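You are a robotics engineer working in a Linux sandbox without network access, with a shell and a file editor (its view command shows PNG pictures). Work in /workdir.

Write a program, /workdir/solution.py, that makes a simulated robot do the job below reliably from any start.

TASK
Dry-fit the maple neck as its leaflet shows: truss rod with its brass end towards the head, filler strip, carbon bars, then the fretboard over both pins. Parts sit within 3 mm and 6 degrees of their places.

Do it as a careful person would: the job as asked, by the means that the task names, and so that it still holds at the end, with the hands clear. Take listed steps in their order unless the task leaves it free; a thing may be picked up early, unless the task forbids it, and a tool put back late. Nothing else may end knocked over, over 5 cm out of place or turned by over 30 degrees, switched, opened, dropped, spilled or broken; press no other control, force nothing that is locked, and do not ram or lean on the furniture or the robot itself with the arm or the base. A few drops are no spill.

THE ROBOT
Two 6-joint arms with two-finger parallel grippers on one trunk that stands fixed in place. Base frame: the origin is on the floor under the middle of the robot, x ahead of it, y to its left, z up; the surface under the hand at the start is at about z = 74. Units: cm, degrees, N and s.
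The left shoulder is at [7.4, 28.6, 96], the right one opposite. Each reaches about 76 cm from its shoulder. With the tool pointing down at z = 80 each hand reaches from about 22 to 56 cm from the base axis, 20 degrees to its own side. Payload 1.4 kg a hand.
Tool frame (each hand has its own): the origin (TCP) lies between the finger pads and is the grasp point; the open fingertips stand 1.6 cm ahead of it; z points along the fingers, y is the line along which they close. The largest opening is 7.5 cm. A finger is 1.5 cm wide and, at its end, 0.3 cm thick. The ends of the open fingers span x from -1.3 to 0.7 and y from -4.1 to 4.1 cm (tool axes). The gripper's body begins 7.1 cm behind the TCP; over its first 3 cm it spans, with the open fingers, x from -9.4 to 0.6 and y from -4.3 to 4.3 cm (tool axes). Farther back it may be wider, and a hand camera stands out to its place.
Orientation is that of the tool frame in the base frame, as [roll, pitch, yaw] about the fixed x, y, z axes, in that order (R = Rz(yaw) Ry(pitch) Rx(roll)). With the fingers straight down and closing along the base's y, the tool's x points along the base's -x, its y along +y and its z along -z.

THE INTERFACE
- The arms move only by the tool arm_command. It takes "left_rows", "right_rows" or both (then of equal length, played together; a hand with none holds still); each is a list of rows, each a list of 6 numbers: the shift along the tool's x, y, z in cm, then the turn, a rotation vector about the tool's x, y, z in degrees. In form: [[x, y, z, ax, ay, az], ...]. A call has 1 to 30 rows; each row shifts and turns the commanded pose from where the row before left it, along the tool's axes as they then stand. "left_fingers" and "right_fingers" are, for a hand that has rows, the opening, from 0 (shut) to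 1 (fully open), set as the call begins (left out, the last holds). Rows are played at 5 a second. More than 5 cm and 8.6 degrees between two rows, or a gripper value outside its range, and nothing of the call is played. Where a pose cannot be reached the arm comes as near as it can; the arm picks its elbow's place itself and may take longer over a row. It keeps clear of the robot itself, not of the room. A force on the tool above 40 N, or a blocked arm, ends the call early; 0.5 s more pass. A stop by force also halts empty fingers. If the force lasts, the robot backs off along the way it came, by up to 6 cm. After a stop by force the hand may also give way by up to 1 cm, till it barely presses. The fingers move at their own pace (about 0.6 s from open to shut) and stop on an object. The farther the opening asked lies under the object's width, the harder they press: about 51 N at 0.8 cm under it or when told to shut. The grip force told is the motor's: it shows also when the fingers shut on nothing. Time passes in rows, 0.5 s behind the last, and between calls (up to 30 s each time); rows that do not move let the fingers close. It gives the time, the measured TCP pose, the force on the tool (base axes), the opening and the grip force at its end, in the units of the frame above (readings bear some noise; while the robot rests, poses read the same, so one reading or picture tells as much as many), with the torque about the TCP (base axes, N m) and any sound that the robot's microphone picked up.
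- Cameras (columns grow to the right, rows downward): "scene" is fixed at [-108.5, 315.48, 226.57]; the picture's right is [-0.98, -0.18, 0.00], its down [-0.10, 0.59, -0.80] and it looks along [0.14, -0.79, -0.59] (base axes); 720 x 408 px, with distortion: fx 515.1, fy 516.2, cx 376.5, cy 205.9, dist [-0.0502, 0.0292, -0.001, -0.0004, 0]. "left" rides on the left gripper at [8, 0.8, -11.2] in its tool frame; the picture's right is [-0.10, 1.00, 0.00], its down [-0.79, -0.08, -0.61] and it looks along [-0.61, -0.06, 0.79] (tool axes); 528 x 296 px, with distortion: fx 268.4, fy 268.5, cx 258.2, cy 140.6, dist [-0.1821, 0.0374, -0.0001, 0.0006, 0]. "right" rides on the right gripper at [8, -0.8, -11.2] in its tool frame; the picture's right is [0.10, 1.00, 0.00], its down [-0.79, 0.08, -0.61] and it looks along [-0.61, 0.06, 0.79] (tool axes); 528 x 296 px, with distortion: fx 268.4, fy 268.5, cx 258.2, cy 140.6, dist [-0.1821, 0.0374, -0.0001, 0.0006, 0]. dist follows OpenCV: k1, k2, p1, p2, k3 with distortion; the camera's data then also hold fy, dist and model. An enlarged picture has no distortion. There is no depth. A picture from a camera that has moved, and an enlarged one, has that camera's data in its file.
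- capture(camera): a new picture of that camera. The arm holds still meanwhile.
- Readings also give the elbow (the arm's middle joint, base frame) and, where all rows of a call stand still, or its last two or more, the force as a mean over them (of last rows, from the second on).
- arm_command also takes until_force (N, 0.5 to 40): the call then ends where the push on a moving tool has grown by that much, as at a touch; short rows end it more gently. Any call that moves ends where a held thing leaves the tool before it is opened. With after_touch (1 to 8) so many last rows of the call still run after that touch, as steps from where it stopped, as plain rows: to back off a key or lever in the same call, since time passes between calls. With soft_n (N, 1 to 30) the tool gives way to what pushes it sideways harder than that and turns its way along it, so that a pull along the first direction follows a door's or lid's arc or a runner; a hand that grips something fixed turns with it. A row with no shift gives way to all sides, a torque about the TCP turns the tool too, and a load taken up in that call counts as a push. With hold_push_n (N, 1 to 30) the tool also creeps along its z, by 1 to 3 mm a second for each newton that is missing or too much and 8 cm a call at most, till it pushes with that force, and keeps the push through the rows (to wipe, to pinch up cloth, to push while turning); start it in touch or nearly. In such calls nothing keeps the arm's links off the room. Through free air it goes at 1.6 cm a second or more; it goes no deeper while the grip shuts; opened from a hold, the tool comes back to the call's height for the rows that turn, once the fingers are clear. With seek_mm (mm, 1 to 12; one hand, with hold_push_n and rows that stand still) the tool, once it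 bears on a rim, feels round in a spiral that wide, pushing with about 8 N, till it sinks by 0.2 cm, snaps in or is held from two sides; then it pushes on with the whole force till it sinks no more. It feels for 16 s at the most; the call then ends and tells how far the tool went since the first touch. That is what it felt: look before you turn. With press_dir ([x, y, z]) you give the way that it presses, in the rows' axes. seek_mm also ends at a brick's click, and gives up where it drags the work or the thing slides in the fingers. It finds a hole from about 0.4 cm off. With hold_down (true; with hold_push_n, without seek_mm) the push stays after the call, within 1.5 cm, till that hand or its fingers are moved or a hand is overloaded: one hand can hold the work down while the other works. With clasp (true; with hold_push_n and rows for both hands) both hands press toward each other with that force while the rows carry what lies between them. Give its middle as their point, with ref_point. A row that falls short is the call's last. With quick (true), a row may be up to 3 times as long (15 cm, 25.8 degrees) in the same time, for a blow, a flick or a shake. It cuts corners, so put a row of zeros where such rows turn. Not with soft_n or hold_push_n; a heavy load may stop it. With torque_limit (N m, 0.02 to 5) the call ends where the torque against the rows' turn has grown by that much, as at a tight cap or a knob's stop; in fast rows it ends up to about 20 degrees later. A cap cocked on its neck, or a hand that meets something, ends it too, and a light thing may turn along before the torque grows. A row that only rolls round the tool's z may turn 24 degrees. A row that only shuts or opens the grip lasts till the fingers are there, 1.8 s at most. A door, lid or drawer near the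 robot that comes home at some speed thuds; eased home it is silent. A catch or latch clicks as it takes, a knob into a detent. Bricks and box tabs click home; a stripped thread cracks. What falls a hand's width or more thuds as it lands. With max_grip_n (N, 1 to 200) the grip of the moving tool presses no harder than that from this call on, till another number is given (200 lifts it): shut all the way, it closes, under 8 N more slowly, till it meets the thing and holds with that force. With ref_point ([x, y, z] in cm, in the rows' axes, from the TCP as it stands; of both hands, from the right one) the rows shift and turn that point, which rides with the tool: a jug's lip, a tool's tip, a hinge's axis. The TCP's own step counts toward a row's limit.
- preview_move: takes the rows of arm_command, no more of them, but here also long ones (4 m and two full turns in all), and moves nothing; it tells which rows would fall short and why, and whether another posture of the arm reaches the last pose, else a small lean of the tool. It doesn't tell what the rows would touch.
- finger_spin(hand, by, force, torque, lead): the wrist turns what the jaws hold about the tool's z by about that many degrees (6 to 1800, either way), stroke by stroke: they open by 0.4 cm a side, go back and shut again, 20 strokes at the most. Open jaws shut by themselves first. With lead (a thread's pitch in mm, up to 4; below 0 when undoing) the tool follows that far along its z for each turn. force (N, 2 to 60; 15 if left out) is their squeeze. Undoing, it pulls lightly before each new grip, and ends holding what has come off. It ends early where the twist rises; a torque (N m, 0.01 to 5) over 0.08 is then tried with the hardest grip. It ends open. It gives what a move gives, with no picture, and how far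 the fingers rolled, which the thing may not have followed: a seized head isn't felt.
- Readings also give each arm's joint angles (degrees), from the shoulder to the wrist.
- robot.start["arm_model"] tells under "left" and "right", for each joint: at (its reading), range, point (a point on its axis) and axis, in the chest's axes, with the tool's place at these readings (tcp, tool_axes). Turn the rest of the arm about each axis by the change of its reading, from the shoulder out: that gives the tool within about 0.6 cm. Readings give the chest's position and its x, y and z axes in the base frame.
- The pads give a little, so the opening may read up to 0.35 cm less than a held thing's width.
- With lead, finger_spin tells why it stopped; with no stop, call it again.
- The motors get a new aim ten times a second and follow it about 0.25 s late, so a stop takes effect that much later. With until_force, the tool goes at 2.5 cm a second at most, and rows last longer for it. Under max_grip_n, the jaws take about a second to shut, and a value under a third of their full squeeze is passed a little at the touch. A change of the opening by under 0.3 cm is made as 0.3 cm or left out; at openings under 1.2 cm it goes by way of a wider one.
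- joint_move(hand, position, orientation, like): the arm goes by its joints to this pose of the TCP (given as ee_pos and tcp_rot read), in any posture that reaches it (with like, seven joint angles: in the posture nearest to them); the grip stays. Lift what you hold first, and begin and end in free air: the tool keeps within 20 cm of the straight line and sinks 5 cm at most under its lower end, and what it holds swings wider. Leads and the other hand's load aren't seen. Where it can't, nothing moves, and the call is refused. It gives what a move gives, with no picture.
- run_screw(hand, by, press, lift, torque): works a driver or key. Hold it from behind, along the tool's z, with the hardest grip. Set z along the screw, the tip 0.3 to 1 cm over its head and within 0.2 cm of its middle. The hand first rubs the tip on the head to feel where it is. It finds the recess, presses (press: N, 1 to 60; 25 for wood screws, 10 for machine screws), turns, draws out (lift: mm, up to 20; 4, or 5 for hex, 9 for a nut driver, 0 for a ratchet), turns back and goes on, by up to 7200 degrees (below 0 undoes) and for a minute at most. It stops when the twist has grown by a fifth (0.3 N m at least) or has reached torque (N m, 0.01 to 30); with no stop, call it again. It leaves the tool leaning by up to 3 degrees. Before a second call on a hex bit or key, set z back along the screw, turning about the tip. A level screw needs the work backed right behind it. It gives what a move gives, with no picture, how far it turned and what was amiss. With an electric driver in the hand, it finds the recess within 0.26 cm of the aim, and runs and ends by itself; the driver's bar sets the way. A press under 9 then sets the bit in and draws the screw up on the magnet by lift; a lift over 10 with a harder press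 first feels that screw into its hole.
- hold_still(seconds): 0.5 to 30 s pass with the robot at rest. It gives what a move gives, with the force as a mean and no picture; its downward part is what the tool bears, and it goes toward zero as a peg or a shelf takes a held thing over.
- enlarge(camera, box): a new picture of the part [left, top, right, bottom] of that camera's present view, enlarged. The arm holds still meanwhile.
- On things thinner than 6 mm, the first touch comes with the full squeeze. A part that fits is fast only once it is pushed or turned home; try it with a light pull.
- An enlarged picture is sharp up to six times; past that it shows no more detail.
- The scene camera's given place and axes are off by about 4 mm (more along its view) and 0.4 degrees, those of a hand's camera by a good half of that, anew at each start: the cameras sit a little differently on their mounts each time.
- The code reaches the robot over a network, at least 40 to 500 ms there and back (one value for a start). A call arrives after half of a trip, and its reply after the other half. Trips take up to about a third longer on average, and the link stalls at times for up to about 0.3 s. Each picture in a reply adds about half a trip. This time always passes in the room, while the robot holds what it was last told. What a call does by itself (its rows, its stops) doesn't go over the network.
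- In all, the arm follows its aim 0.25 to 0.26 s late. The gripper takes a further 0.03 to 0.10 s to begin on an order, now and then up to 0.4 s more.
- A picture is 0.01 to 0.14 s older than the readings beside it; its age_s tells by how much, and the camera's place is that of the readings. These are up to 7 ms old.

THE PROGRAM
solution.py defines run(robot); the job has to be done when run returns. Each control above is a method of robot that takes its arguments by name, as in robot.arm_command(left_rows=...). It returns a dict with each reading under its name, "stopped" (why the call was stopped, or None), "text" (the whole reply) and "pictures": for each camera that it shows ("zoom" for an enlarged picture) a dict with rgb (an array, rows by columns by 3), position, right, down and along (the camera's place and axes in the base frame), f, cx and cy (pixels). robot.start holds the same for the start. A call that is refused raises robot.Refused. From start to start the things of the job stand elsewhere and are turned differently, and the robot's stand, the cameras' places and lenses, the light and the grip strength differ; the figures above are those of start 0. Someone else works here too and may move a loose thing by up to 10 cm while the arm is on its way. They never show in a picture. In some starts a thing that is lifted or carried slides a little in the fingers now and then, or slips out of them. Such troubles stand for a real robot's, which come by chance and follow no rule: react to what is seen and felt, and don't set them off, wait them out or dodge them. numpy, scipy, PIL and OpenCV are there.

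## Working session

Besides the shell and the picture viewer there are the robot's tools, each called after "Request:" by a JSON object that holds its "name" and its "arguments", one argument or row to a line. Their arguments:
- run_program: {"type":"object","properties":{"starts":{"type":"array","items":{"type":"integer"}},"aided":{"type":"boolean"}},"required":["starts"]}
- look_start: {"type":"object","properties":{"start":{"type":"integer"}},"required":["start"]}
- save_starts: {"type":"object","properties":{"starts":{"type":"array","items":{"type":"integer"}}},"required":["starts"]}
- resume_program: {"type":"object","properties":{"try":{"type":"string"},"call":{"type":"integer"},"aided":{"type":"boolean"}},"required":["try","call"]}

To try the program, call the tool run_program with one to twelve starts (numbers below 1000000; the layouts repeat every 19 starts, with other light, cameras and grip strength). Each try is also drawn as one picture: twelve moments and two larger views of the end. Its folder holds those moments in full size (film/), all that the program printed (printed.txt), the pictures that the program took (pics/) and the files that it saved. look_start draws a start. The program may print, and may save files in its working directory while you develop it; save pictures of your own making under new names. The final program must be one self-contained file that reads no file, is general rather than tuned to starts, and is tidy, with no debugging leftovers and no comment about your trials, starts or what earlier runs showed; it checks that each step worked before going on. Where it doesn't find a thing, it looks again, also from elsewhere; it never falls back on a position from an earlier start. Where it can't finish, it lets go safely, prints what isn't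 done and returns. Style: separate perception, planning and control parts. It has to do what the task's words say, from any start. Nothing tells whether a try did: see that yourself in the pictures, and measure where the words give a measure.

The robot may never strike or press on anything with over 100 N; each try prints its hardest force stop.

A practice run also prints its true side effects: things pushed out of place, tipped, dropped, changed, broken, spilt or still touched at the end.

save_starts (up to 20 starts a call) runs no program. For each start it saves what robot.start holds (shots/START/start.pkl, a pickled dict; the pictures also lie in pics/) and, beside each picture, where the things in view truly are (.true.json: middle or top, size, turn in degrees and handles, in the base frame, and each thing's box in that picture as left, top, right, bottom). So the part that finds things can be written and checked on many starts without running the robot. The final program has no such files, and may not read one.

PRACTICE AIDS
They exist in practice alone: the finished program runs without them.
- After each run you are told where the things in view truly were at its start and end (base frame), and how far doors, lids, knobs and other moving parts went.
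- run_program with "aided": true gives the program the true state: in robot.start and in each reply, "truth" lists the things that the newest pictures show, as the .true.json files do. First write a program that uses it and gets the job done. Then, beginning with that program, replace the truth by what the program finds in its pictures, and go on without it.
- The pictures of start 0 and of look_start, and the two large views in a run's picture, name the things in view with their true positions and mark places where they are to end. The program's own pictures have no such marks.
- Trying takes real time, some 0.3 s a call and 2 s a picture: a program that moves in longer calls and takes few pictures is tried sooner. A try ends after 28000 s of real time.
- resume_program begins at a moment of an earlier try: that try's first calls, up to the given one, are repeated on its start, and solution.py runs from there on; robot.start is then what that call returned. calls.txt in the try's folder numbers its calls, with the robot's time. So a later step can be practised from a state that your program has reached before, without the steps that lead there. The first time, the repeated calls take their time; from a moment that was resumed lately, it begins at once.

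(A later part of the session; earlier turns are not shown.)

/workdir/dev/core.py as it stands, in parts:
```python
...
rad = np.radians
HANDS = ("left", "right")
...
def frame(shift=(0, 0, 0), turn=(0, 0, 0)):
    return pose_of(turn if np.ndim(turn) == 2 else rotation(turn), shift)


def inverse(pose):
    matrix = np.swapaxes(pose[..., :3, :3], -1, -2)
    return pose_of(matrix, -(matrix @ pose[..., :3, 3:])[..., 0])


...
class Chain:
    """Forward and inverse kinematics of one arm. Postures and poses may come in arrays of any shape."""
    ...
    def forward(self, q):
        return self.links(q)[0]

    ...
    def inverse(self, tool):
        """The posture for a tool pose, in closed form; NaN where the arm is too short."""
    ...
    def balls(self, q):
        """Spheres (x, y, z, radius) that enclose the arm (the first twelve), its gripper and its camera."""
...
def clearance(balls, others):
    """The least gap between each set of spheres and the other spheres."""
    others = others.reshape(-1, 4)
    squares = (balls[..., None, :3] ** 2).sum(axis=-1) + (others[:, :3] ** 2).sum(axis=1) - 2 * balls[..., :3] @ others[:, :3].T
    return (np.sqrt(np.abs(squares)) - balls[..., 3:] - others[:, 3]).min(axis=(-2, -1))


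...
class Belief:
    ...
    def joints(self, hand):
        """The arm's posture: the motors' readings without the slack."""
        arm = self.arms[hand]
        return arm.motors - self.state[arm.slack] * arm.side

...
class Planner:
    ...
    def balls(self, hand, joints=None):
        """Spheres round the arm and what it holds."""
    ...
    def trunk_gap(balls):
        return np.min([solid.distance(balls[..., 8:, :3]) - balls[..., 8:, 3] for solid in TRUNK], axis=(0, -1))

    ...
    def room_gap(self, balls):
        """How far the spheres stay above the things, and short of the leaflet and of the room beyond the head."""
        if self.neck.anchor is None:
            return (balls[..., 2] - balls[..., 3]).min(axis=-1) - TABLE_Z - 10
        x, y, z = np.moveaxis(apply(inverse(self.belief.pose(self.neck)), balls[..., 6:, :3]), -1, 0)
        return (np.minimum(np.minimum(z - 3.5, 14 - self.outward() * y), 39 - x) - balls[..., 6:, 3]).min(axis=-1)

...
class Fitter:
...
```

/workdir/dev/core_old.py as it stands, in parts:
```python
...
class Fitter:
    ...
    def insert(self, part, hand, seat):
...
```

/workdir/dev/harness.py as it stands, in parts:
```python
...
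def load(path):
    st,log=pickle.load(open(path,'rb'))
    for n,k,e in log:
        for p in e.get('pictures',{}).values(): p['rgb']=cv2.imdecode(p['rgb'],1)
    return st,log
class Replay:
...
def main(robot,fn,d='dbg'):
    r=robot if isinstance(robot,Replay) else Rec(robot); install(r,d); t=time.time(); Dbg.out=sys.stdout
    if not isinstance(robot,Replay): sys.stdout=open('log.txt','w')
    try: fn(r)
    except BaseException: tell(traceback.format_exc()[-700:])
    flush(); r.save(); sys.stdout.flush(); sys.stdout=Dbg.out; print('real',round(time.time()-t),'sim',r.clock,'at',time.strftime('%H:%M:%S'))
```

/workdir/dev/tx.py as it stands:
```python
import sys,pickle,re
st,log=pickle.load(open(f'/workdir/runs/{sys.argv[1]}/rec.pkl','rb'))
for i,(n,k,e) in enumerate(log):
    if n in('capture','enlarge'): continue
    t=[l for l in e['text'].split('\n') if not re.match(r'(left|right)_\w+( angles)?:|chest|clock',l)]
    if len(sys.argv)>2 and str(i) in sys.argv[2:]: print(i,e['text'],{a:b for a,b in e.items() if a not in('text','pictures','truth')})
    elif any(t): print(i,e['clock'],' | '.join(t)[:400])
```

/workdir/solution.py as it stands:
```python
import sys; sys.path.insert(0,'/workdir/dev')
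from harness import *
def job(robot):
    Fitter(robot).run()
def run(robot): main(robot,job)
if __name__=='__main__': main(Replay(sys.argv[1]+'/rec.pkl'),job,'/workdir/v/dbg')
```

```bash
cd /workdir && for s in 0 1 4 5; do echo == $s; python3 dev/tx.py 012_start$s | tail -4; done; cut -c1-230 runs/012_start0/log.txt | grep -v "^  File\|^    " | head -80; cut -c1-230 runs/012_start4/log.txt | grep " go "
```

```text
== 0
57 86.3 left_mean force: [-0.91, -0.06, 1.01] | right_mean force: [-0.04, 0.36, -1.51] | right joints allow a turn about the tool's z of: [170.0, -60.0]
59 89.7 right joints allow a turn about the tool's z of: [160.0, -80.0]
60 95.8 left joints allow a turn about the tool's z of: [10.0, -230.0]
64 98.9 right hand out of reach, approached as far as the arm can: row 9 (row 9: the arm would meet the other arm; short by 0.4 cm and 1.0 degrees) | right joints allow a turn about the tool's z of: [160.0, 0.0]
== 1
19 42.6 right joints allow a turn about the tool's z of: [130.0, 0.0]
21 44.7 left_mean force: [-1.18, 0.12, 1.47] | right_mean force: [-0.81, -0.84, 1.93] | right joints allow a turn about the tool's z of: [130.0, 0.0]
23 48.1 right joints allow a turn about the tool's z of: [130.0, -30.0]
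28 54.1 left joints allow a turn about the tool's z of: [130.0, -120.0]
== 4
3 4.4 right joints allow a turn about the tool's z of: [90.0, -160.0]
6 11.5 left joints allow a turn about the tool's z of: [220.0, -20.0]
8 14.2 right joints allow a turn about the tool's z of: [70.0, -130.0]
10 23.3 left hand out of reach, approached as far as the arm can: row 22 (row 22: the arm would meet the other arm; short by 0.9 cm and 1.0 degrees) | left joints allow a turn about the tool's z of: [0.0, -110.0]
== 5
59 90.5 right joints allow a turn about the tool's z of: [10.0, -20.0]
60 92.5 left_mean force: [-2.52, 0.96, 0.19] | right_mean force: [-0.76, -0.08, -0.08] | right joints allow a turn about the tool's z of: [10.0, -30.0]
62 95.5 left joints allow a turn about the tool's z of: [60.0, -80.0]
64 97.3 left hand out of reach, approached as far as the arm can: row 3 (row 3: the arm would meet the other arm; short by 0.5 cm and 1.0 degrees) | left joints allow a turn about the tool's z of: [0.0, -90.0]
   go l 2s #1 [ 31.2  15.  101.7] dq [-10.3 -21.3  18.1 -16.3  12.6 -11.9] eq [ 0.2  0.1 -0.1  0.3  0.1  0.1] e [-0.09 -0.02  0.  ] F [3.0, -1.5, 0.4] gap 7.5
   pic 1 l z2.8 fing 80/0.99
   pic 2 l z1.0 fing 46/1.00
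   go r 4s #4 [ 31.2 -14.8 101.8] dq [ 20.3 -14.4   4.3 -10.4  12.5  18.3] eq [-0.  -0.1 -0.  -0.1 -0.   0.1] e [0.01 0.03 0.07] F [2.4, 1.5, 1.1] gap 7.5
   pic 3 r z2.8 fing 80/0.98
   pic 4 r z1.0 fing 47/1.00 neck 253/0.98 |neck [-1.05  1.04 -0.32] [-1.27 -1.39 -0.94] |neck [ 1.23 -0.08 -1.68] [-3.84 -2.8  -2.32] |fing [-0.18  0.13  0.29] [ 0.05  0.02 -0.2 ] |fing [-0.08  0.09  0.31] [ 0.04  0.1  -0.11]
   go l 12s #7 [23.8  6.6 97.7] dq [17.4  7.2  0.3  2.9 -3.7 18.8] eq [-0.2  0.3  0.3 -0.4 -0.2 -0.1] e [ 0.06 -0.01 -0.3 ] F [0.4, 2.2, -0.3] gap 7.5
   pic 5 l z1.0 neck 188/0.98 |neck [ 0.16 -0.3  -0.33] [-0.06 -0.6  -0.18]
   go r 14s #9 [ 24.6 -14.6  96.8] dq [ 5.6 -0.2 10.5  3.6 -2.5 10.3] eq [ 0.1 -0.2 -0.1 -0.1 -0.1  0.2] e [0.   0.14 0.1 ] F [3.1, 1.3, 1.8] gap 7.5
   pic 6 r z1.0 neck 181/0.99 rod 122/0.90 stri 32/0.96 bar 98/0.98 bar 70/0.99 |neck [0.01 0.14 0.18] [-0.05 -0.33 -0.  ] |rod [ 0.19 -0.25 -0.13] [0.4  0.26 0.79] |rod [ 0.21  0.08 -0.2 ] [0.29 0.19 0.22] |stri [ 0.01 -0.28 -0. 
[ 13.8] truss rod right [31.05 -9.89 76.11] grip [ 0.1 -0.   1.2] [0. 6. 0.]
   go r 32s #11 [ 30.6 -12.1  83.1] dq [  0.6  27.3   2.  -23.8 -12.  -84.3] eq [ 0.3  0.1  0.2 -0.1  0.   0.2] e [-0.21  0.01 -0.14] F [-0.5, 0.2, 1.2] gap 7.5
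   go l 35s #12 [28.2  9.1 85.8] dq [ -6.9  -1.6  32.8 -48.5  -4.6 -38.8] eq [ 0.2 -0.6  0.4  0.  -0.1 -0.1] e [-0.22  0.05  0.05] F [2.1, -3.2, 0.6] gap 7.5
   pic 7 l z1.0 neck 154/1.00 rod 115/0.91
   pic 8 r z1.0 neck 145/1.00 rod 53/1.00 |neck [ 0.05  0.18 -0.1 ] [-0.24 -0.14  0.16] |rod [-0.16 -0.1   0.12] [-0.14 -0.13 -0.29]
   pic 9 l z2.6 rod 152/0.87
[ 34.8] see [np.True_, np.True_, np.True_]
   go r 38s #16 [ 30.8 -12.2  78.6] dq [-0.2  5.9  2.9 -9.1  0.2  0.2] eq [-0.2  0.3 -0.   0.2  0.  -0.1] e [-0.05 -0.22 -0.11] F [2.5, 1.1, 0.6] gap 2.53
   pic 10 r z2.7 rod 64/1.00
[ 38.1] grasp miss [ 0.26 -0.08  1.33]
   go r 40s #18 [ 30.7 -12.   77.2] dq [ 0.2  2.   0.9 -3.3 -0.   0.1] eq [ 0.1  0.  -0.  -0.2 -0.2  0.1] e [-0.03  0.11 -0.03] F [0.8, -0.8, 2.2] gap 2.53
   pic 11 r z2.2 rod 65/1.00
[ 40.5] grasp miss [-0.06 -0.12 -0.05]
[ 42.2] gap 0.51
   pic 12 r z2.2 rod 57/1.00
   go r 45s #22 [ 30.7 -12.   83. ] dq [-0.1 -8.  -4.4 12.6 -0.  -0. ] eq [0.2 0.3 0.  0.  0.1 0. ] e [-0.1   0.   -0.16] F [-0.2, -0.4, -3.7] gap 0.51
   pic 13 r z2.2 rod 57/1.00
   pic 14 l z1.0 neck 151/1.00 rod 92/0.89 |rod [-0.12  0.04 -0.06] [ 0.47 -0.37 -0.07]
   pic 15 r z1.0 neck 207/1.00 rod 23/1.00
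   pic 16 l z2.9 neck 214/1.00 rod 144/0.87
[ 45.2] see [np.True_, np.True_, np.True_]
[ 45.2] truss rod in hand 0.51 [ 0.02  0.   -0.04] [0.68 0.3  0.01]
   go r 49s #27 [44.2 -3.3 84. ] dq [ -2.1  37.5 -67.2  31.5  -0.3  -8.1] eq [ 0.1 -0.4  1.4 -0.7 -0.2  0. ] e [-0.28 -0.02 -0.22] F [-5.8, -3.7, -2.1] gap 0.51
   go l 52s #28 [39.7 17.3 88.8] dq [-23.3   8.4 -16.8   8.   -3.3  -7.2] eq [-0.  -0.1  0.1  0.1  0.2  0. ] e [-0.06  0.08 -0.03] F [-0.8, -1.5, 1.5] gap 7.5
   pic 17 l z1.0 neck 256/0.99 rod 117/0.95 |neck [-0.04 -0.01 -0.15] [-0.25  0.17 -0.06] |rod [ 0.3   0.2  -0.14] [0.33 0.4  0.04]
   pic 18 r z1.0 neck 87/0.96 rod 23/1.00
   pic 19 l z2.9 neck 341/1.00 rod 154/0.73
[ 52.0] see [np.True_, np.True_, np.True_]
   go r 55s #32 [43.9 -2.9 80.7] dq [ 0.3  2.4  2.3 -4.5 -0.   0.3] eq [ 0.2 -0.2  0.9 -0.5  0.2 -0. ] e [-0.18 -0.04 -0.21] F [-2.0, -1.5, 0.1] gap 0.51
   pic 20 r z2.2 neck 214/0.99 rod 57/1.00
   pic 21 l z2.3 neck 299/0.97 rod 173/0.93
[ 55.1] hover yy [ 0.55 -0.3   0.14  0.53 -0.25  0.93  0.52 -0.19  1.72]
   go r 58s #35 [44.  -3.  80.7] dq [-0.1  0.1 -0.7  0.4  0.   0.1] eq [-0.1  0.2  0.4 -0.2 -0.2  0.2] e [-0.15 -0.11 -0.33] F [-3.0, -3.7, -1.0] gap 0.51
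   pic 22 r z2.2 neck 212/0.98 rod 57/1.00
   pic 23 l z2.3 neck 331/0.97 rod 168/0.93
[ 58.4] hover yy [ 0.59 -0.11  0.1   0.58 -0.19  0.84  0.56 -0.28  1.58]
   go r 62s #38 [44.3 -2.9 81.1] dq [ 0.1 -0.4  0.  -0.1  0.3 -0.2] eq [-0.1  0.2 -0.6  0.3  0.1 -0. ] e [ 0.14 -0.04  0.08] F [-0.9, -0.9, -0.5] gap 0.51
   pic 24 r z2.2 neck 189/0.97 rod 57/1.00
   pic 25 l z2.3 neck 342/0.98 rod 168/0.85
[ 61.9] hover yy [0.49 0.13 0.57 0.48 0.12 1.28 0.47 0.11 1.99]
   go r 64s #41 [44.  -2.5 81.1] dq [ 1.7 -0.2  0.6 -0.4  3.7  1.4] eq [-0.1  0.  -0.1 -0.2 -0.6 -0.3] e [ 0.08  0.14 -0.03] F [0.1, -1.4, 0.0] gap 0.51
   pic 26 r z2.2 neck 212/1.00 rod 57/1.00
   pic 27 l z2.3 neck 328/0.97 rod 167/0.92
[ 64.2] dip yy [ 0.19 -0.16 -0.12  0.14 -0.09  1.33  0.09 -0.03  2.79]
   go r 68s #44 [43.8 -2.3 81. ] dq [ 0.3 -0.   0.1  0.   1.2  0.6] eq [ 0.2 -0.1  0.4 -0.4 -0.6 -0.2] e [-0.19  0.28 -0.15] F [-1.8, -2.4, -0.8] gap 0.51
   pic 28 r z2.2 neck 212/1.00 rod 55/1.00
   pic 29 l z2.3 neck 337/0.96 rod 168/0.93 |rod [-0.03 -0.    0.02] [-0.02  0.81 -0.05]
[ 68.1] sway yy [-0.01 -0.36 -0.13 -0.05 -0.29  1.21 -0.09 -0.22  2.55]
   go r 73s #47 [44.1 -2.5 80.9] dq [-0.1  0.1 -0.4 -0.1  1.5  0.4] eq [ 0.2  0.1  0.5 -0.4 -0.3 -0.1] e [-0.21  0.14 -0.33] F [-2.6, -2.5, -1.2] gap 0.51
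   pic 30 r z2.2 neck 214/1.00 rod 57/1.00
   pic 31 l z2.3 neck 354/0.97 rod 149/0.94
[ 72.8] sway yy [ 0.19 -0.02 -0.48  0.14 -0.03  1.08  0.08 -0.05  2.63]
   go r 75s #50 [44.1 -2.4 80.8] dq [-0.1 -0.1 -0.5  0.1  0.3  0.1] eq [ 0.1  0.2  0.6 -0.4 -0.3 -0.2] e [-0.19 -0.   -0.44] F [-3.2, -3.2, 0.3] gap 0.51
   pic 32 r z2.1 neck 189/1.00 rod 57/1.00
   pic 33 l z2.3 neck 344/0.97 rod 146/0.95
[ 74.7] slid yy [ 0.13 -0.04 -0.51  0.08  0.02  0.97  0.03  0.07  2.45]
   go r 80s #53 [44.3 -2.8 79.2] dq [-1.6 -0.2  2.5 -3.2 -4.2 -0.9] eq [ 0.1  0.5 -0.   0.1  0.2 -0.3] e [-0.17 -0.07 -0.39] F [-2.7, -1.2, 0.2] gap 0.51
   pic 34 r z2.1 neck 215/1.00 rod 57/1.00
   pic 35 l z2.4 neck 391/0.99 rod 110/0.99
[ 79.7] sunk -0.48 yy [ 0.21 -0.   -0.86  0.2   0.02 -0.53  0.2   0.04 -0.2 ]
   go r 85s #57 [44.6 -2.6 85.6] dq [ 0.  -2.2 -9.5 11.7  0.  -0. ] eq [-0.1 -0.1 -0.5  0.1 -0.  -0.5] e [0.23 0.04 0.3 ] F [1.5, 1.6, -1.3] gap 1.52
   pic 36 r z1.0 neck 200/1.00
[ 86.3] filler strip right [25.31 -9.05 75.75] grip [ 0.22 -0.    1.38] [ 0. 10.  0.]
   go r 90s #60 [ 25.2 -11.   83.4] dq [  8.  -46.7  82.2 -39.1  -2.7  15.1] eq [-0.1 -0.5 -0.5  0.2 -0.3 -0.5] e [0.25 0.27 0.37] F [-1.0, -1.0, 0.0] gap 7.5
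   go l 96s #61 [30.6  7.1 85. ] dq [  16.6   12.8  -10.    27.9  -25.8 -107.5] eq [ 0.1  0.   0.3 -0.3  0.   0.1] e [-0.1   0.01 -0.13] F [-1.5, 3.0, -0.1] gap 7.5
   pic 37 l z1.0 neck 48/0.97 stri 56/0.97 |stri [ 0.   -0.37  0.14] [-0.33  0.02  0.46]
   pic 38 r z1.0 neck 152/1.00 stri 46/1.00
   pic 39 l z2.5 stri 127/0.96
[ 95.8] see [np.True_, np.True_, np.True_]
   TEXT clock: 98.9 left_ee_pos: [30.62, 7.05, 84.96] left_tcp_rot: [177.9, 25.8, 39.5] left_ft_force: [-2.7, 2.1, 0.3] left_torque: [0.02, -0.05, 0.01] left_finger_gap
   go l 2s #1 [ 31.2  14.9 101.8] dq [ 18.7 -16.4   7.  -10.1  12.7  16.7] eq [-0.3  0.  -0.2  0.2 -0.  -0. ] e [0.04 0.13 0.04] F [4.3, -1.0, 1.9] gap 7.5
   go r 4s #4 [ 31.1 -14.8 101.8] dq [  3.5 -18.8   9.9 -10.4  12.5   1.6] eq [-0.1  0.  -0.3  0.3 -0.1 -0.1] e [-0.03 -0.04  0.08] F [2.8, 1.7, 1.0] gap 7.5
   go l 12s #7 [19.1  5.3 96.5] dq [22.2  5.2  6.   7.3 -7.4 57. ] eq [-0.   0.6 -0.3  0.1 -0.2 -0.2] e [ 0.01 -0.09 -0.11] F [0.7, 0.7, 0.9] gap 7.5
   go r 14s #9 [34.1 -6.7 98.5] dq [  5.5  21.1 -16.8   0.2 -11.7 -25.8] eq [ 0.   0.2 -0.   0.2 -0.2  0.1] e [-0.1   0.03 -0.09] F [-2.7, -2.3, -0.9] gap 7.5
   go l 24s #12 [39.7  7.7 91.6] dq [ -6.6  54.4 -52.8  -9.7  -1.1 -83.8] eq [-14.5 -20.8  19.8   3.6  -0.6  -0.4] e [ 1.38 13.58  7.14] F [0.6, 0.8, 0.9] gap 7.5
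```

```bash
cd /workdir && cat > dev/jc.py <<'E'
import sys,pickle; sys.path.insert(0,'/workdir/dev')
import numpy as np
from core import *
np.set_printoptions(suppress=True,linewidth=200,precision=2,sign=' ',floatmode='fixed')
st,log=pickle.load(open(f'/workdir/runs/{sys.argv[1]}/rec.pkl','rb'))
h=sys.argv[2]; ch=Chain(st,h); q=rad(st[h+'_joint angles'])[Chain.MOVING]; C=ch.forward(q); qc=q
lo,hi=int(sys.argv[3]),int(sys.argv[4])
for i,(n,k,e) in enumerate(log):
    if n=='arm_command' and h+'_rows' in k:
        for r in k[h+'_rows']: C=C@frame(r[:3],rad(r[3:]))
        c=ch.inverse(C); m=rad(e[h+'_joint angles'])[Chain.MOVING]
        if lo<=i+1<=hi: print(i+1,len(k[h+'_rows']),'m',np.degrees(m).round(0).astype(int),'dc',np.degrees(c-qc),'dm',np.degrees(m-q),'m-c',np.degrees(m-c))
        q,qc=m,c
E
python3 dev/jc.py 012_start0 right 0 60; echo; python3 dev/jc.py 012_start5 right 0 60; grep "grasp miss" runs/012_start5/log.txt runs/012_start1/log.txt
```

```text
4 7 m [ 34  -6 101  64 102  32] dc [ 20.75 -15.19   4.73 -10.85  13.12  18.88] dm [ 20.50 -14.50   4.30 -10.50  12.50  18.50] m-c [-0.25  0.69 -0.43  0.35 -0.62 -0.38]
9 6 m [ 39  -6 112  67  99  42] dc [ 5.55 -0.35 10.58  4.34 -3.79 10.38] dm [ 5.70 -0.40 10.50  3.50 -2.70 10.50] m-c [-0.10  0.64 -0.51 -0.49  0.48 -0.25]
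11 19 m [ 40  22 114  43  87 -42] dc [  0.78  28.72   1.87 -24.73 -12.15 -85.16] dm [  0.90  27.40   2.20 -23.90 -12.00 -84.20] m-c [ 0.02 -0.69 -0.18  0.34  0.62  0.70]
16 10 m [ 40  28 117  34  87 -42] dc [ 0.09  6.05  3.26 -9.21  1.35  1.48] dm [-0.40  6.20  3.00 -8.90  0.20  0.20] m-c [-0.47 -0.54 -0.44  0.65 -0.53 -0.58]
18 8 m [ 40  30 118  31  87 -42] dc [ 0.15  2.04  0.90 -3.27 -0.01  0.07] dm [ 0.30  2.00  0.90 -3.50 -0.20  0.20] m-c [-0.31 -0.58 -0.43  0.42 -0.72 -0.44]
20 3 m [ 40  30 118  31  88 -42] dc [ 0.00  0.00  0.00  0.00  0.00  0.00] dm [ 0.30  0.00  0.00  0.00  0.40  0.00] m-c [-0.01 -0.58 -0.43  0.42 -0.32 -0.44]
22 11 m [ 40  22 114  43  88 -42] dc [ 0.25 -9.60 -5.26 13.35  0.34 -0.00] dm [ 0.10 -7.70 -4.40 12.60  0.10  0.00] m-c [-0.16  1.32  0.42 -0.33 -0.56 -0.44]
27 10 m [ 38  59  48  74  87 -50] dc [ -2.85  39.45 -67.14  31.47  -1.42  -9.11] dm [ -2.40  37.10 -65.80  30.80  -0.60  -8.10] m-c [ 0.29 -1.03  1.77 -0.99  0.26  0.57]
32 9 m [ 39  61  51  69  87 -50] dc [ 1.16  2.03  4.54 -5.99  0.96  1.36] dm [ 0.70  2.30  3.20 -5.00  0.20  0.30] m-c [-0.18 -0.76  0.42 -0.00 -0.50 -0.49]
35 11 m [ 38  62  51  69  87 -49] dc [-0.07  0.02 -0.40  0.22  0.06  0.06] dm [-0.20  0.30 -0.30  0.20 -0.20  0.30] m-c [-0.31 -0.47  0.53 -0.03 -0.76 -0.25]
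38 12 m [ 38  62  50  70  88 -50] dc [ 0.10 -0.36  0.12 -0.20  0.28 -0.11] dm [ 0.00 -0.20 -0.60  0.20  0.40 -0.20] m-c [-0.41 -0.32 -0.19  0.37 -0.64 -0.34]
41 6 m [ 40  61  51  69  91 -48] dc [ 1.69 -0.16  0.43 -0.26  3.73  1.39] dm [ 1.60 -0.20  0.50 -0.60  3.10  1.10] m-c [-0.50 -0.36 -0.12  0.04 -1.26 -0.64]
44 14 m [ 41  61  51  69  91 -48] dc [ 0.16  0.00  0.00 -0.19  0.60 -0.79] dm [ 0.50 -0.10  0.50 -0.40  0.60  0.30] m-c [-0.16 -0.46  0.38 -0.18 -1.26  0.45]
47 18 m [ 41  61  51  68  92 -48] dc [ 0.12 -0.00 -0.00 -0.51  0.91  0.18] dm [ 0.10  0.20  0.10 -0.50  1.20  0.30] m-c [-0.18 -0.26  0.48 -0.16 -0.97  0.57]
50 4 m [ 41  62  51  68  92 -48] dc [ 0.12  0.00  0.00 -0.31 -1.32  0.02] dm [ 0.00  0.10  0.10 -0.30 -0.10 -0.10] m-c [-0.30 -0.16  0.58 -0.16  0.24  0.45]
53 20 m [ 39  62  54  65  88 -49] dc [-2.37  0.00  3.12 -3.66 -4.41 -1.16] dm [-1.80  0.30  2.50 -3.10 -4.00 -1.20] m-c [ 0.28  0.14 -0.04  0.41  0.65  0.40]
56 3 m [ 39  62  54  65  88 -49] dc [ 0.00  0.00  0.00  0.00  0.00  0.00] dm [-0.10 -0.10  0.00  0.00 -0.20  0.10] m-c [ 0.18  0.04 -0.04  0.41  0.45  0.50]
57 12 m [ 39  59  44  76  88 -50] dc [  0.04  -3.36 -10.34  12.61  -0.05  -0.17] dm [ -0.10  -2.30 -10.00  11.80   0.00  -0.50] m-c [ 0.04  1.10  0.31 -0.40  0.50  0.18]
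58 3 m [ 39  59  44  77  88 -50] dc [ 0.00  0.00  0.00  0.00  0.00  0.00] dm [ 0.00  0.00 -0.20  0.10 -0.10 -0.20] m-c [ 0.04  1.10  0.11 -0.30  0.40 -0.02]
60 13 m [ 47  12 125  38  85 -35] dc [  8.71 -46.85  82.31 -39.68  -2.82  15.56] dm [  8.20 -47.20  81.70 -38.90  -3.00  14.70] m-c [-0.46  0.75 -0.50  0.48  0.23 -0.88]

4 7 m [ 33  -6 102  63 102  31] dc [ 23.11 -11.89   1.02  -9.84  13.20  21.34] dm [ 22.80 -11.30   1.20  -9.70  12.40  20.60] m-c [-0.31  0.59  0.18  0.14 -0.80 -0.74]
9 6 m [  14    1  103   65   93   12] dc [-20.70   7.46   1.75   2.18 -10.19 -20.62] dm [-19.90   6.20   1.40   1.40  -8.60 -19.30] m-c [ 0.50 -0.67 -0.17 -0.64  0.78  0.58]
11 19 m [  10   28  106   47   84   91] dc [ -3.13  27.47   3.22 -19.40  -8.81  80.52] dm [ -3.40  27.60   3.00 -18.20  -9.00  79.20] m-c [ 0.23 -0.54 -0.39  0.56  0.60 -0.74]
16 10 m [  10   34  109   38   84   91] dc [ 0.67  6.00  2.27 -8.47  1.20  0.10] dm [ 0.10  6.00  2.30 -8.80 -0.10  0.30] m-c [-0.34 -0.54 -0.36  0.23 -0.70 -0.53]
18 8 m [  11   36  109   35   84   91] dc [ 0.14  1.87  0.58 -2.60  0.05 -0.02] dm [ 0.40  1.80  0.60 -2.50  0.30 -0.10] m-c [-0.08 -0.61 -0.34  0.33 -0.45 -0.61]
20 11 m [  10   36  109   36   84   91] dc [-0.14 -0.04 -0.03  0.04 -0.18  0.04] dm [-0.20  0.10 -0.20  0.20 -0.30  0.00] m-c [-0.14 -0.47 -0.51  0.49 -0.56 -0.66]
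22 11 m [  10   36  110   35   84   92] dc [ 0.00 -0.13  0.09 -0.08  0.01  0.04] dm [-0.10 -0.10  0.40 -0.30  0.00  0.30] m-c [-0.25 -0.44 -0.20  0.28 -0.57 -0.40]
24 11 m [  10   36  109   36   84   91] dc [ 0.08 -0.08 -0.20  0.15 -0.01 -0.18] dm [ 0.00 -0.20 -0.20  0.30 -0.20 -0.30] m-c [-0.33 -0.55 -0.20  0.43 -0.76 -0.52]
26 3 m [  11   36  109   36   84   91] dc [ 0.00  0.00  0.00  0.00  0.00  0.00] dm [ 0.30  0.00  0.00  0.00  0.40  0.10] m-c [-0.03 -0.55 -0.20  0.43 -0.36 -0.42]
28 12 m [  11   29  105   47   85   92] dc [ 0.18 -9.06 -4.89 12.26  0.31  0.08] dm [ 0.00 -7.30 -4.10 11.60  0.40  0.20] m-c [-0.21  1.21  0.59 -0.23 -0.28 -0.30]
33 9 m [  15   60   46   74   86  102] dc [  4.35  33.06 -58.40  26.53   1.80  11.27] dm [  4.40  31.60 -58.70  27.00   1.90  11.00] m-c [-0.16 -0.26  0.29  0.24 -0.17 -0.57]
38 10 m [  15   63   49   69   86  103] dc [-0.15  2.80  3.38 -5.42 -0.06  0.16] dm [-0.10  2.90  2.60 -4.90 -0.10  0.40] m-c [-0.11 -0.15 -0.49  0.77 -0.22 -0.33]
41 11 m [  15   62   51   68   86  103] dc [-0.06 -0.84  1.25 -1.14 -0.21 -0.06] dm [ 0.10 -1.10  2.20 -1.60  0.00 -0.10] m-c [ 0.04 -0.41  0.46  0.30 -0.01 -0.37]
44 13 m [  15   62   51   67   86  103] dc [-0.08 -0.25  0.07 -0.42 -0.13  0.04] dm [-0.30 -0.10 -0.50 -0.30 -0.20 -0.20] m-c [-0.18 -0.26 -0.11  0.42 -0.08 -0.61]
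47 13 m [  15   61   51   67   86  103] dc [ 0.14 -0.13  0.32 -0.01 -0.03  0.17] dm [ 0.20 -0.40  0.30  0.10 -0.10  0.50] m-c [-0.11 -0.53 -0.12  0.53 -0.15 -0.28]
50 6 m [  16   62   51   68   89  104] dc [ 0.89  0.16  0.08  1.08  2.61  0.46] dm [ 0.80  0.30  0.30  0.10  2.50  0.40] m-c [-0.20 -0.39  0.10 -0.45 -0.26 -0.34]
53 5 m [  16   62   52   67   88  104] dc [ 0.36  0.00  0.00 -1.30 -1.74  0.15] dm [ 0.40  0.10  0.50 -0.80 -0.30  0.50] m-c [-0.16 -0.29  0.60  0.05  1.19  0.01]
56 21 m [  14   62   54   63   85  102] dc [-2.17  0.81  2.45 -3.64 -3.54 -2.53] dm [-1.80  0.60  2.50 -3.60 -3.50 -1.90] m-c [ 0.21 -0.51  0.65  0.09  1.22  0.64]
59 3 m [  14   62   54   63   85  102] dc [ 0.00  0.00  0.00  0.00  0.00  0.00] dm [ 0.00  0.00 -0.20  0.00  0.00  0.00] m-c [ 0.21 -0.51  0.45  0.09  1.22  0.64]
60 12 m [  14   59   46   74   85  102] dc [-0.14 -4.32 -8.95 11.62  1.41  0.03] dm [-0.10 -3.20 -8.40 10.70  0.00 -0.30] m-c [ 0.25  0.61  1.00 -0.83 -0.19  0.31]
runs/012_start5/log.txt:[ 38.7] grasp miss [0.09 0.09 1.29]
runs/012_start5/log.txt:[ 41.2] grasp miss [-0.07  0.04 -0.09]
runs/012_start5/log.txt:[ 44.3] grasp miss [-0.03  0.11 -0.09]
runs/012_start5/log.txt:[ 47.3] grasp miss [ 0.08  0.03 -0.17]
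runs/012_start5/log.txt:[ 50.4] grasp miss [0.03 0.08 0.03]
runs/012_start1/log.txt:[ 36.4] grasp miss [-0.14 -0.01  1.61]
runs/012_start1/log.txt:[ 39.5] grasp miss [0.03 0.11 0.15]
runs/012_start1/log.txt:[ 42.6] grasp miss [-0.13  0.01 -0.06]
```

```bash
cd /workdir && cat > dev/cc.py <<'E'
import sys,pickle; sys.path.insert(0,'/workdir/dev')
import numpy as np,glob
from core import *
np.set_printoptions(suppress=True,linewidth=200,precision=1)
for run in sys.argv[1:]:
  st,log=pickle.load(open(f'/workdir/runs/{run}/rec.pkl','rb')); ch={h:Chain(st,h) for h in HANDS}
  least=(99,)
  for i,(n,k,e) in enumerate(log):
    if n!='arm_command': continue
    B=[ch[h].balls(rad(e[h+'_joint angles'])[Chain.MOVING]) for h in HANDS]
    d=np.linalg.norm(B[0][:,None,:3]-B[1][None,:,:3],axis=2)-B[0][:,None,3]-B[1][None,:,3]; a,b=np.unravel_index(d.argmin(),d.shape)
    if 'out of reach' in e['text']:
        T=[ch[h].forward(rad(e[h+'_joint angles'])[Chain.MOVING]) for h in HANDS]
        print(run,i,'gap %.2f'%d.min(),a,b,'gaps',e['left_finger_gap'],e['right_finger_gap'],'\n  right in left\n',(inverse(T[0])@T[1])[:3],'\n  left in right',(inverse(T[1])@T[0])[:3,3], e['left_joint angles'],e['right_joint angles'])
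    else: least=min(least,(d.min(),i,a,b))
  print('  least ok',least)
E
python3 dev/cc.py 012_start0 012_start4 012_start5 012_start1 009_start5
```

```text
012_start0 64 gap 1.74 14 11 gaps 7.5 2.53 
  right in left
 [[ -0.6  -0.6   0.5 -11.5]
 [  0.7  -0.7  -0.1  10.3]
 [  0.5   0.2   0.9  12.3]] 
  left in right [-19.3  -2.6  -3.4] [37.3, 21.4, 0.0, 109.1, 53.5, 64.4, -103.6] [46.3, 18.2, 0.0, 129.1, 27.7, 84.7, -35.8]
  least ok (np.float64(2.639699689138025), 46, np.int64(13), np.int64(11))
012_start4 10 gap 1.53 13 14 gaps 7.5 7.5 
  right in left
 [[  0.5   0.9   0.   -3.2]
 [ -0.9   0.4   0.2 -14.9]
 [  0.2  -0.1   1.   -7.3]] 
  left in right [-10.3   8.6  10.3] [34.2, 34.1, 0.0, 74.0, 65.1, 92.8, 4.0] [39.0, 15.9, 0.0, 84.4, 64.4, 89.9, 5.6]
  least ok (np.float64(2.619630491252469), 8, np.int64(13), np.int64(14))
012_start5 64 gap 4.99 11 6 gaps 7.51 7.51 
  right in left
 [[  0.4  -0.9   0.3 -18.5]
 [  0.9   0.4   0.    2. ]
 [ -0.2   0.3   0.9  14.9]] 
  left in right [  7.9 -21.1  -7.7] [54.3, 34.9, 0.0, 68.0, 62.9, 101.3, 30.3] [14.2, 59.3, 0.0, 45.8, 73.8, 84.8, 101.8]
  least ok (np.float64(2.4771690112937987), 27, np.int64(13), np.int64(16))
  least ok (np.float64(1.8738162758696983), 11, np.int64(13), np.int64(11))
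  least ok (np.float64(2.7107092892812004), 142, np.int64(13), np.int64(16))
```

```bash
cd /workdir && cat runs/010_start5/solution.py; cut -c1-200 runs/010_start5/printed.txt | head -70; cat runs/011_start5/solution.py; cut -c1-200 runs/011_start5/printed.txt | head -60; ls runs/011_start5
```

```text
exec(open('/workdir/dev/c1_geom.py').read())
import pickle,re,time
def rows_of(c,qs):
    P=c.forward(np.array(qs)); S=inverse(P[:-1])@P[1:]
    return np.c_[S[:,:3,3],np.degrees(turn_of(S))].tolist()
def run(robot):
    st=robot.start; rng=np.random.default_rng(int(abs(st['left_ee_pos'][0])*100)); out={'prev':[],'loop':[],'dith':[]}
    C={h:Chain(st,h) for h in HANDS}
    def meas(h,r):
        T=frame(r[h+'_ee_pos'],Rotation.from_euler('xyz',r[h+'_tcp_rot'],degrees=True).as_matrix())
        return C[h].refine(T,rad(r[h+'_joint angles'])[Chain.MOVING])
    cmd={h:meas(h,st) for h in HANDS}
    def go(h,qs):
        r=robot.arm_command(**{h+'_rows':rows_of(C[h],[cmd[h],*qs])}); cmd[h]=qs[-1]
        if 'out of reach' in r['text']: print('short')
        return meas(h,r)
    def trav(h,T):
        q=C[h].inverse(T); return go(h,list(np.linspace(cmd[h],q,21)[1:]))
    trav('left',frame((30,45,100),pointing_down(0.3))); trav('right',frame((38,-20,98),pointing_down(0)))
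    c=C['right']; n=0; t0=time.time()
    while n<260 and time.time()-t0<150:
        T=frame(rng.uniform((8,-40,78),(32,20,104)),pointing_down(rng.uniform(-np.pi,np.pi),rad(rng.uniform(-30,50))))
        q=c.inverse(T)
        if c.room(q).min()<0: continue
        qs=np.linspace(cmd['right'],q,31); n+=1
        t=robot.preview_move(right_rows=rows_of(c,qs))['text']; out['prev'].append((qs,t))
    q0=trav('right',frame((52,-15,88),pointing_down(np.pi/2))); q0=cmd['right']
    tri=lambda x: 2*np.abs((x%1)*2-1)-1
    for k in range(110):
        q=q0+rad(1.8)*tri(k/72+np.array([.25,.25,.75,.25,.75,.25])); out['loop'].append((q,go('right',[q])))
    LAG=rad([0.28,0.72,0.42,0.45,0.55,0.5])
    for mode in range(3):
      for k in range(14):
        g=q0+rad(rng.uniform(-.8,.8,6))
        amp=[np.linspace(1.7,.5,6),np.linspace(1.7,.5,12),np.linspace(2.2,.6,14)][mode]; sg=np.array([1,1,-1,1,1,1])
        qs=[g+sg*LAG*a*(-1)**i for i,a in enumerate(amp) for _ in range(2 if mode<2 else 1)]+[g]
        out['dith'].append((mode,g,go('right',qs)))
    out['start']={k:v for k,v in st.items() if k!='pictures'}
    pickle.dump(out,open('probe.pkl','wb'))
exec(open('/workdir/dev/c1_geom.py').read())
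import pickle,re,time
def rows_of(c,qs):
    P=c.forward(np.array(qs)); S=inverse(P[:-1])@P[1:]
    return np.c_[S[:,:3,3],np.degrees(turn_of(S))].tolist()
def run(robot):
    st=robot.start; rng=np.random.default_rng(int(abs(st['left_ee_pos'][0])*100)); out={'prev':[],'loop':[],'dith':[]}
    C={h:Chain(st,h) for h in HANDS}
    def meas(h,r):
        T=frame(r[h+'_ee_pos'],Rotation.from_euler('xyz',r[h+'_tcp_rot'],degrees=True).as_matrix())
        return C[h].refine(T,rad(r[h+'_joint angles'])[Chain.MOVING])
    cmd={h:meas(h,st) for h in HANDS}
    def go(h,qs):
        r=robot.arm_command(**{h+'_rows':rows_of(C[h],[cmd[h],*qs])}); cmd[h]=qs[-1]
        if 'out of reach' in r['text']: print('short')
        out.setdefault('raw',[]).append((r[h+'_ee_pos'],r[h+'_tcp_rot'],r[h+'_joint angles']))
        return rad(r[h+'_joint angles'])[Chain.MOVING]
    def trav(h,T):
        q=C[h].inverse(T); return go(h,list(np.linspace(cmd[h],q,21)[1:]))
    trav('left',frame((30,45,100),pointing_down(0.3))); trav('right',frame((38,-20,98),pointing_down(0)))
    LAG=rad([0.2,0.72,0.42,0.45,0.55,0.5])
    for pos in ((53,-15,84),(43,-5,84)):
      trav('right',frame((pos[0]-3,pos[1],88),pointing_down(np.pi/2)))
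      trav('right',frame(pos,pointing_down(np.pi/2))); q0=cmd['right']
      tri=lambda x: 2*np.abs((x%1)*2-1)-1
      for k in range(60):
        q=q0+rad(1.8)*tri(k/48+np.array([.25,.25,.75,.25,.75,.25])); out['loop'].append((q,go('right',[q])))
      for mode in range(5):
       for k in range(10):
        g=q0+rad(rng.uniform(-.6,.6,6)); sg=np.array([1,1,1,-1,1,1]); back=g-sg*(2*LAG+rad(1.0))
        n=[1,3,7,7,0][mode]; sh=np.arange(1,n+1)/max(n,1)
        if mode==3: sh=(1-np.cos(np.pi*sh))/2
        qs=[back]*3+[back+(g-back)*x for x in sh]+[g]
        if mode==4: qs=[g+sg*[1,1,-1,-1,1,1]*LAG*a*(-1)**i for i,a in enumerate(np.linspace(1.9,.7,5)) for _ in range(2)]+[g]
        out['dith'].append((mode,g,go('right',qs)))
    out['start']={k:v for k,v in st.items() if k!='pictures'}
    pickle.dump(out,open('probe.pkl','wb'))
calls.txt
film
film.png
pics
printed.txt
probe.pkl
solution.py
```

```bash
cd /workdir && cat > /tmp/p.py <<'E'
import sys,pickle; sys.path.insert(0,'/workdir/dev')
import numpy as np
from core import *
np.set_printoptions(suppress=True,linewidth=200,precision=2,sign=' ',floatmode='fixed')
for r in ('011_start5','011_start8'):
  o=pickle.load(open(f'/workdir/runs/{r}/probe.pkl','rb')); ch=Chain(o['start'],'right')
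  for blk in range(10):
    D=o['dith'][blk*10:blk*10+10]; e=np.degrees([m-g for _,g,m in D]); p=np.array([ch.forward(m)[:3,3]-ch.forward(g)[:3,3] for _,g,m in D])
    print(r,blk//5,D[0][0],'mean',e.mean(0),'sd',e.std(0),'pos sd',p.std(0))
  L=o['loop'][60:]
  print(np.degrees([np.r_[q-L[0][0],m-q][[1,2,3,4,7,8,9,10]] for q,m in L[:50:2]]))
E
python3 /tmp/p.py
```

```text
011_start5 0 0 mean [-0.38 -0.67 -0.70  0.58 -0.44 -0.55] sd [ 0.08  0.45  1.01  0.58  0.11  0.10] pos sd [ 0.11  0.10  0.23]
011_start5 0 1 mean [-0.22 -0.80 -0.36  0.52 -0.53 -0.42] sd [ 0.11  0.34  0.45  0.31  0.10  0.15] pos sd [ 0.09  0.08  0.25]
011_start5 0 2 mean [-0.28 -0.80 -0.01  0.19 -0.57 -0.46] sd [ 0.07  0.33  0.43  0.29  0.09  0.10] pos sd [ 0.04  0.07  0.18]
011_start5 0 3 mean [-0.25 -0.69 -0.23  0.27 -0.60 -0.37] sd [ 0.06  0.25  0.38  0.28  0.08  0.11] pos sd [ 0.04  0.05  0.15]
011_start5 0 4 mean [ 0.07  0.45 -0.64  0.49 -0.02  0.17] sd [ 0.05  0.19  0.54  0.35  0.09  0.10] pos sd [ 0.07  0.05  0.19]
011_start5 1 0 mean [-0.29 -0.82 -0.41  0.42 -0.44 -0.33] sd [ 0.10  0.29  0.38  0.26  0.11  0.11] pos sd [ 0.12  0.10  0.21]
011_start5 1 1 mean [-0.23 -0.54 -0.81  0.65 -0.59 -0.34] sd [ 0.13  0.21  0.42  0.27  0.14  0.12] pos sd [ 0.08  0.10  0.07]
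011_start5 1 2 mean [-0.30 -0.55 -0.66  0.58 -0.71 -0.35] sd [ 0.10  0.25  0.34  0.24  0.15  0.11] pos sd [ 0.03  0.05  0.09]
011_start5 1 3 mean [-0.42 -0.67 -0.31  0.39 -0.79 -0.52] sd [ 0.04  0.12  0.18  0.14  0.09  0.10] pos sd [ 0.04  0.04  0.09]
011_start5 1 4 mean [-0.19  0.39 -0.27  0.21 -0.15 -0.07] sd [ 0.09  0.16  0.19  0.16  0.11  0.07] pos sd [ 0.08  0.07  0.14]
[[ 0.00  0.00  0.00  0.00 -0.40 -0.23  1.23  0.00]
 [-0.30  0.30 -0.30  0.30 -0.10 -0.83  1.23 -0.30]
 [-0.60  0.60 -0.60  0.60  0.20 -1.13  1.43 -0.40]
 [-0.90  0.90 -0.90  0.90  0.40 -0.93  0.83 -0.40]
 [-1.20  1.20 -1.20  1.20  0.70 -0.43  0.33 -0.40]
 [-1.50  1.50 -1.50  1.50  1.00 -0.73  0.73 -0.70]
 [-1.80  1.80 -1.80  1.80  1.30 -1.03  0.73 -0.50]
 [-1.50  1.50 -1.50  1.50  1.00 -0.73  0.53 -0.20]
 [-1.20  1.20 -1.20  1.20  0.70 -0.43  0.13  0.10]
 [-0.90  0.90 -0.90  0.90  0.40 -0.53  0.33  0.30]
 [-0.60  0.60 -0.60  0.60  0.10 -0.53  0.13  0.40]
 [-0.30  0.30 -0.30  0.30 -0.20 -0.33 -0.07  0.50]
 [ 0.00  0.00  0.00  0.00 -0.30 -0.33  0.13  0.50]
 [ 0.30 -0.30  0.30 -0.30 -0.70  0.07 -0.27  0.80]
 [ 0.60 -0.60  0.60 -0.60 -0.60 -0.23 -0.07  0.60]
 [ 0.90 -0.90  0.90 -0.90 -0.10 -0.73  0.43  0.80]
 [ 1.20 -1.20  1.20 -1.20 -0.40 -0.43  0.03  0.80]
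 [ 1.50 -1.50  1.50 -1.50 -0.50 -0.33  0.03  0.50]
 [ 1.80 -1.80  1.80 -1.80 -0.20 -0.53  0.43  0.70]
 [ 1.50 -1.50  1.50 -1.50  0.10 -0.83  0.53  0.50]
 [ 1.20 -1.20  1.20 -1.20  0.40 -1.13  0.73  0.30]
 [ 0.90 -0.90  0.90 -0.90  0.70 -0.93  0.43  0.10]
 [ 0.60 -0.60  0.60 -0.60  0.90 -1.23  0.73 -0.30]
 [ 0.30 -0.30  0.30 -0.30  1.10 -0.73  0.43 -0.50]
 [ 0.00  0.00  0.00  0.00  1.30 -1.13  0.53 -0.50]]
011_start8 0 0 mean [-0.25 -1.00  0.45 -0.10 -0.45 -0.44] sd [ 0.11  0.26  0.67  0.40  0.11  0.08] pos sd [ 0.12  0.08  0.26]
011_start8 0 1 mean [-0.18 -0.92  0.26 -0.02 -0.53 -0.49] sd [ 0.07  0.17  0.36  0.24  0.10  0.08] pos sd [ 0.05  0.05  0.16]
011_start8 0 2 mean [-0.27 -0.96  0.24  0.13 -0.74 -0.55] sd [ 0.05  0.26  0.38  0.24  0.15  0.13] pos sd [ 0.05  0.04  0.09]
011_start8 0 3 mean [-0.23 -0.78 -0.03  0.26 -0.60 -0.42] sd [ 0.05  0.26  0.44  0.27  0.10  0.13] pos sd [ 0.07  0.05  0.17]
011_start8 0 4 mean [ 0.01  0.06 -0.01  0.26 -0.02 -0.00] sd [ 0.08  0.18  0.35  0.26  0.10  0.08] pos sd [ 0.06  0.08  0.14]
011_start8 1 0 mean [-0.33 -1.09 -0.48  0.62 -0.50 -0.67] sd [ 0.12  0.09  0.29  0.22  0.14  0.15] pos sd [ 0.05  0.08  0.14]
011_start8 1 1 mean [-0.29 -1.15 -0.18  0.48 -0.65 -0.66] sd [ 0.08  0.16  0.32  0.22  0.11  0.12] pos sd [ 0.07  0.06  0.09]
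011_start8 1 2 mean [-0.34 -1.08 -0.02  0.30 -0.76 -0.78] sd [ 0.04  0.17  0.22  0.18  0.10  0.17] pos sd [ 0.04  0.03  0.11]
011_start8 1 3 mean [-0.37 -1.02 -0.08  0.40 -0.80 -0.82] sd [ 0.07  0.18  0.25  0.20  0.12  0.11] pos sd [ 0.05  0.05  0.12]
011_start8 1 4 mean [-0.25  0.08 -0.11  0.26 -0.24 -0.45] sd [ 0.11  0.21  0.12  0.17  0.11  0.12] pos sd [ 0.07  0.08  0.15]
[[ 0.00  0.00  0.00  0.00 -0.81  0.26  1.05  0.20]
 [-0.30  0.30 -0.30  0.30 -0.51  0.06  0.55  0.00]
 [-0.60  0.60 -0.60  0.60 -0.31 -0.04  0.35 -0.20]
 [-0.90  0.90 -0.90  0.90  0.09 -0.24  0.45 -0.60]
 [-1.20  1.20 -1.20  1.20  0.29 -0.44  0.55 -0.70]
 [-1.50  1.50 -1.50  1.50  0.59 -0.14  0.45 -0.90]
 [-1.80  1.80 -1.80  1.80  0.69  0.06  0.25 -0.80]
 [-1.50  1.50 -1.50  1.50  0.49  0.26  0.25 -0.60]
 [-1.20  1.20 -1.20  1.20  0.09  0.56 -0.15 -0.20]
 [-0.90  0.90 -0.90  0.90 -0.21  0.86 -0.45  0.00]
 [-0.60  0.60 -0.60  0.60 -0.41  0.76 -0.05  0.30]
 [-0.30  0.30 -0.30  0.30 -0.71  0.96 -0.15  0.40]
 [ 0.00  0.00  0.00  0.00 -1.01  0.96 -0.35  0.50]
 [ 0.30 -0.30  0.30 -0.30 -1.01  0.66 -0.05  0.80]
 [ 0.60 -0.60  0.60 -0.60 -1.01  0.66 -0.05  0.70]
 [ 0.90 -0.90  0.90 -0.90 -1.31  0.96 -0.35  0.50]
 [ 1.20 -1.20  1.20 -1.20 -1.11  0.66 -0.25  0.50]
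 [ 1.50 -1.50  1.50 -1.50 -1.11  0.66  0.05  0.40]
 [ 1.80 -1.80  1.80 -1.80 -1.41  0.96 -0.35  0.70]
 [ 1.50 -1.50  1.50 -1.50 -1.11  0.66 -0.05  0.40]
 [ 1.20 -1.20  1.20 -1.20 -0.81  0.26  0.25  0.20]
 [ 0.90 -0.90  0.90 -0.90 -0.51  0.06  0.35 -0.10]
 [ 0.60 -0.60  0.60 -0.60 -0.31  0.16  0.15 -0.30]
 [ 0.30 -0.30  0.30 -0.30  0.09 -0.24  0.55 -0.60]
 [ 0.00  0.00  0.00  0.00  0.19  0.26  0.15 -0.60]]
```

```bash
cd /workdir && cat > /tmp/r.py <<'E'
import sys; sys.path.insert(0,'/workdir/dev')
from harness import *
import cProfile,pstats
F=[]
def job(robot):
    f=Fitter(robot); F.append(f); f.run()
oroute=Planner.route
def route(s,hand,goal,avoid):
    r=oroute(s,hand,goal,avoid)
    if r is None and any(b.holder==hand for b in s.belief.bodies):
        here=s.belief.joints(hand); print('NO ROUTE',np.degrees(here),np.degrees(goal))
        balls=s.balls(hand,np.linspace(here,goal,14)); print(np.array([clearance(balls, avoid) - 1, s.trunk_gap(balls), s.room_gap(balls)]))
    return r
Planner.route=route
cProfile.run("main(Replay(sys.argv[1]+'/rec.pkl'),job,'/workdir/v/dbg')",'/tmp/prof')
pstats.Stats('/tmp/prof').sort_stats('cumtime').print_stats(22)
E
python3 /tmp/r.py runs/012_start1 2>&1 | cut -c1-200 | grep -v "   pic\|   go" | tail -62
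```

```text
    ~~~~~~~~~~^^^^^^^^
  File "/workdir/dev/core.py", line 1380, in carry
    self.driver.travel(self.hand, postures[0])
    ~~~~~~~~~~~~~~~~~~^^^^^^^^^^^^^^^^^^^^^^^^
  File "/workdir/dev/core.py", line 1082, in travel
    raise Trouble(f"the {hand} arm has no free way")
core.Trouble: the right arm has no free way

[ 54.1] n(r)
         ~~^^^
  File "/tmp/r.py", line 6, in job
    f=Fitter(robot); F.append(f); f.run()
                                  ~~~~~^^
  File "/workdir/dev/core.py", line 1541, in run
    self.fit(part)
    ~~~~~~~~^^^^^^
  File "/workdir/dev/core.py", line 1525, in fit
    placing.run()
    ~~~~~~~~~~~^^
  File "/workdir/dev/core.py", line 1414, in run
    self.carry(*where)
    ~~~~~~~~~~^^^^^^^^
  File "/workdir/dev/core.py", line 1380, in carry
    self.driver.travel(self.hand, postures[0])
    ~~~~~~~~~~~~~~~~~~^^^^^^^^^^^^^^^^^^^^^^^^
  File "/workdir/dev/core.py", line 1082, in travel
    raise Trouble(f"the {hand} arm has no free way")
core.Trouble: the right arm has no free way

real 10 sim 54.1 at 01:32:49
Fri Dec 25 01:32:49 2026    /tmp/prof

         2001716 function calls (1979961 primitive calls) in 10.464 seconds

   Ordered by: cumulative time
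   List reduced from 645 to 22 due to restriction <22>

   ncalls  tottime  percall  cumtime  percall filename:lineno(function)
        1    0.000    0.000   10.465   10.465 {built-in method builtins.exec}
        1    0.000    0.000   10.465   10.465 <string>:1(<module>)
        1    0.000    0.000   10.417   10.417 /workdir/dev/harness.py:60(main)
        1    0.000    0.000   10.415   10.415 /tmp/r.py:5(job)
        1    0.000    0.000   10.387   10.387 /workdir/dev/core.py:1538(run)
        6    0.001    0.000    6.651    1.108 /workdir/dev/core.py:831(candidates)
        6    0.122    0.020    6.649    1.108 /workdir/dev/core.py:758(sweep)
        1    0.000    0.000    5.452    5.452 /workdir/dev/core.py:1513(fit)
        1    0.001    0.001    4.936    4.936 /workdir/dev/core.py:1147(find_neck)
        1    0.003    0.003    4.769    4.769 /workdir/dev/core.py:1168(spot_neck)
        1    0.000    0.000    4.684    4.684 /workdir/dev/core.py:1222(find)
        4    0.000    0.000    4.322    1.080 /workdir/dev/core.py:1205(identify)
        6    4.309    0.718    4.309    0.718 {minEnclosingCircle}
      111    0.028    0.000    2.331    0.021 /workdir/dev/core.py:473(fit_shape)
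      361    0.174    0.000    1.223    0.003 /workdir/dev/core.py:446(best_twist)
      472    0.141    0.000    0.887    0.002 /workdir/dev/core.py:377(__init__)
     2160    0.001    0.000    0.856    0.000 /workdir/dev/core.py:769(<genexpr>)
     1440    0.855    0.001    0.855    0.001 {warpAffine}
       33    0.000    0.000    0.847    0.026 /workdir/dev/core.py:711(observe)
        1    0.000    0.000    0.706    0.706 /workdir/dev/core.py:1279(run)
       39    0.001    0.000    0.677    0.017 /workdir/dev/harness.py:45(m)
       39    0.001    0.000    0.676    0.017 /workdir/dev/core.py:688(match)
```

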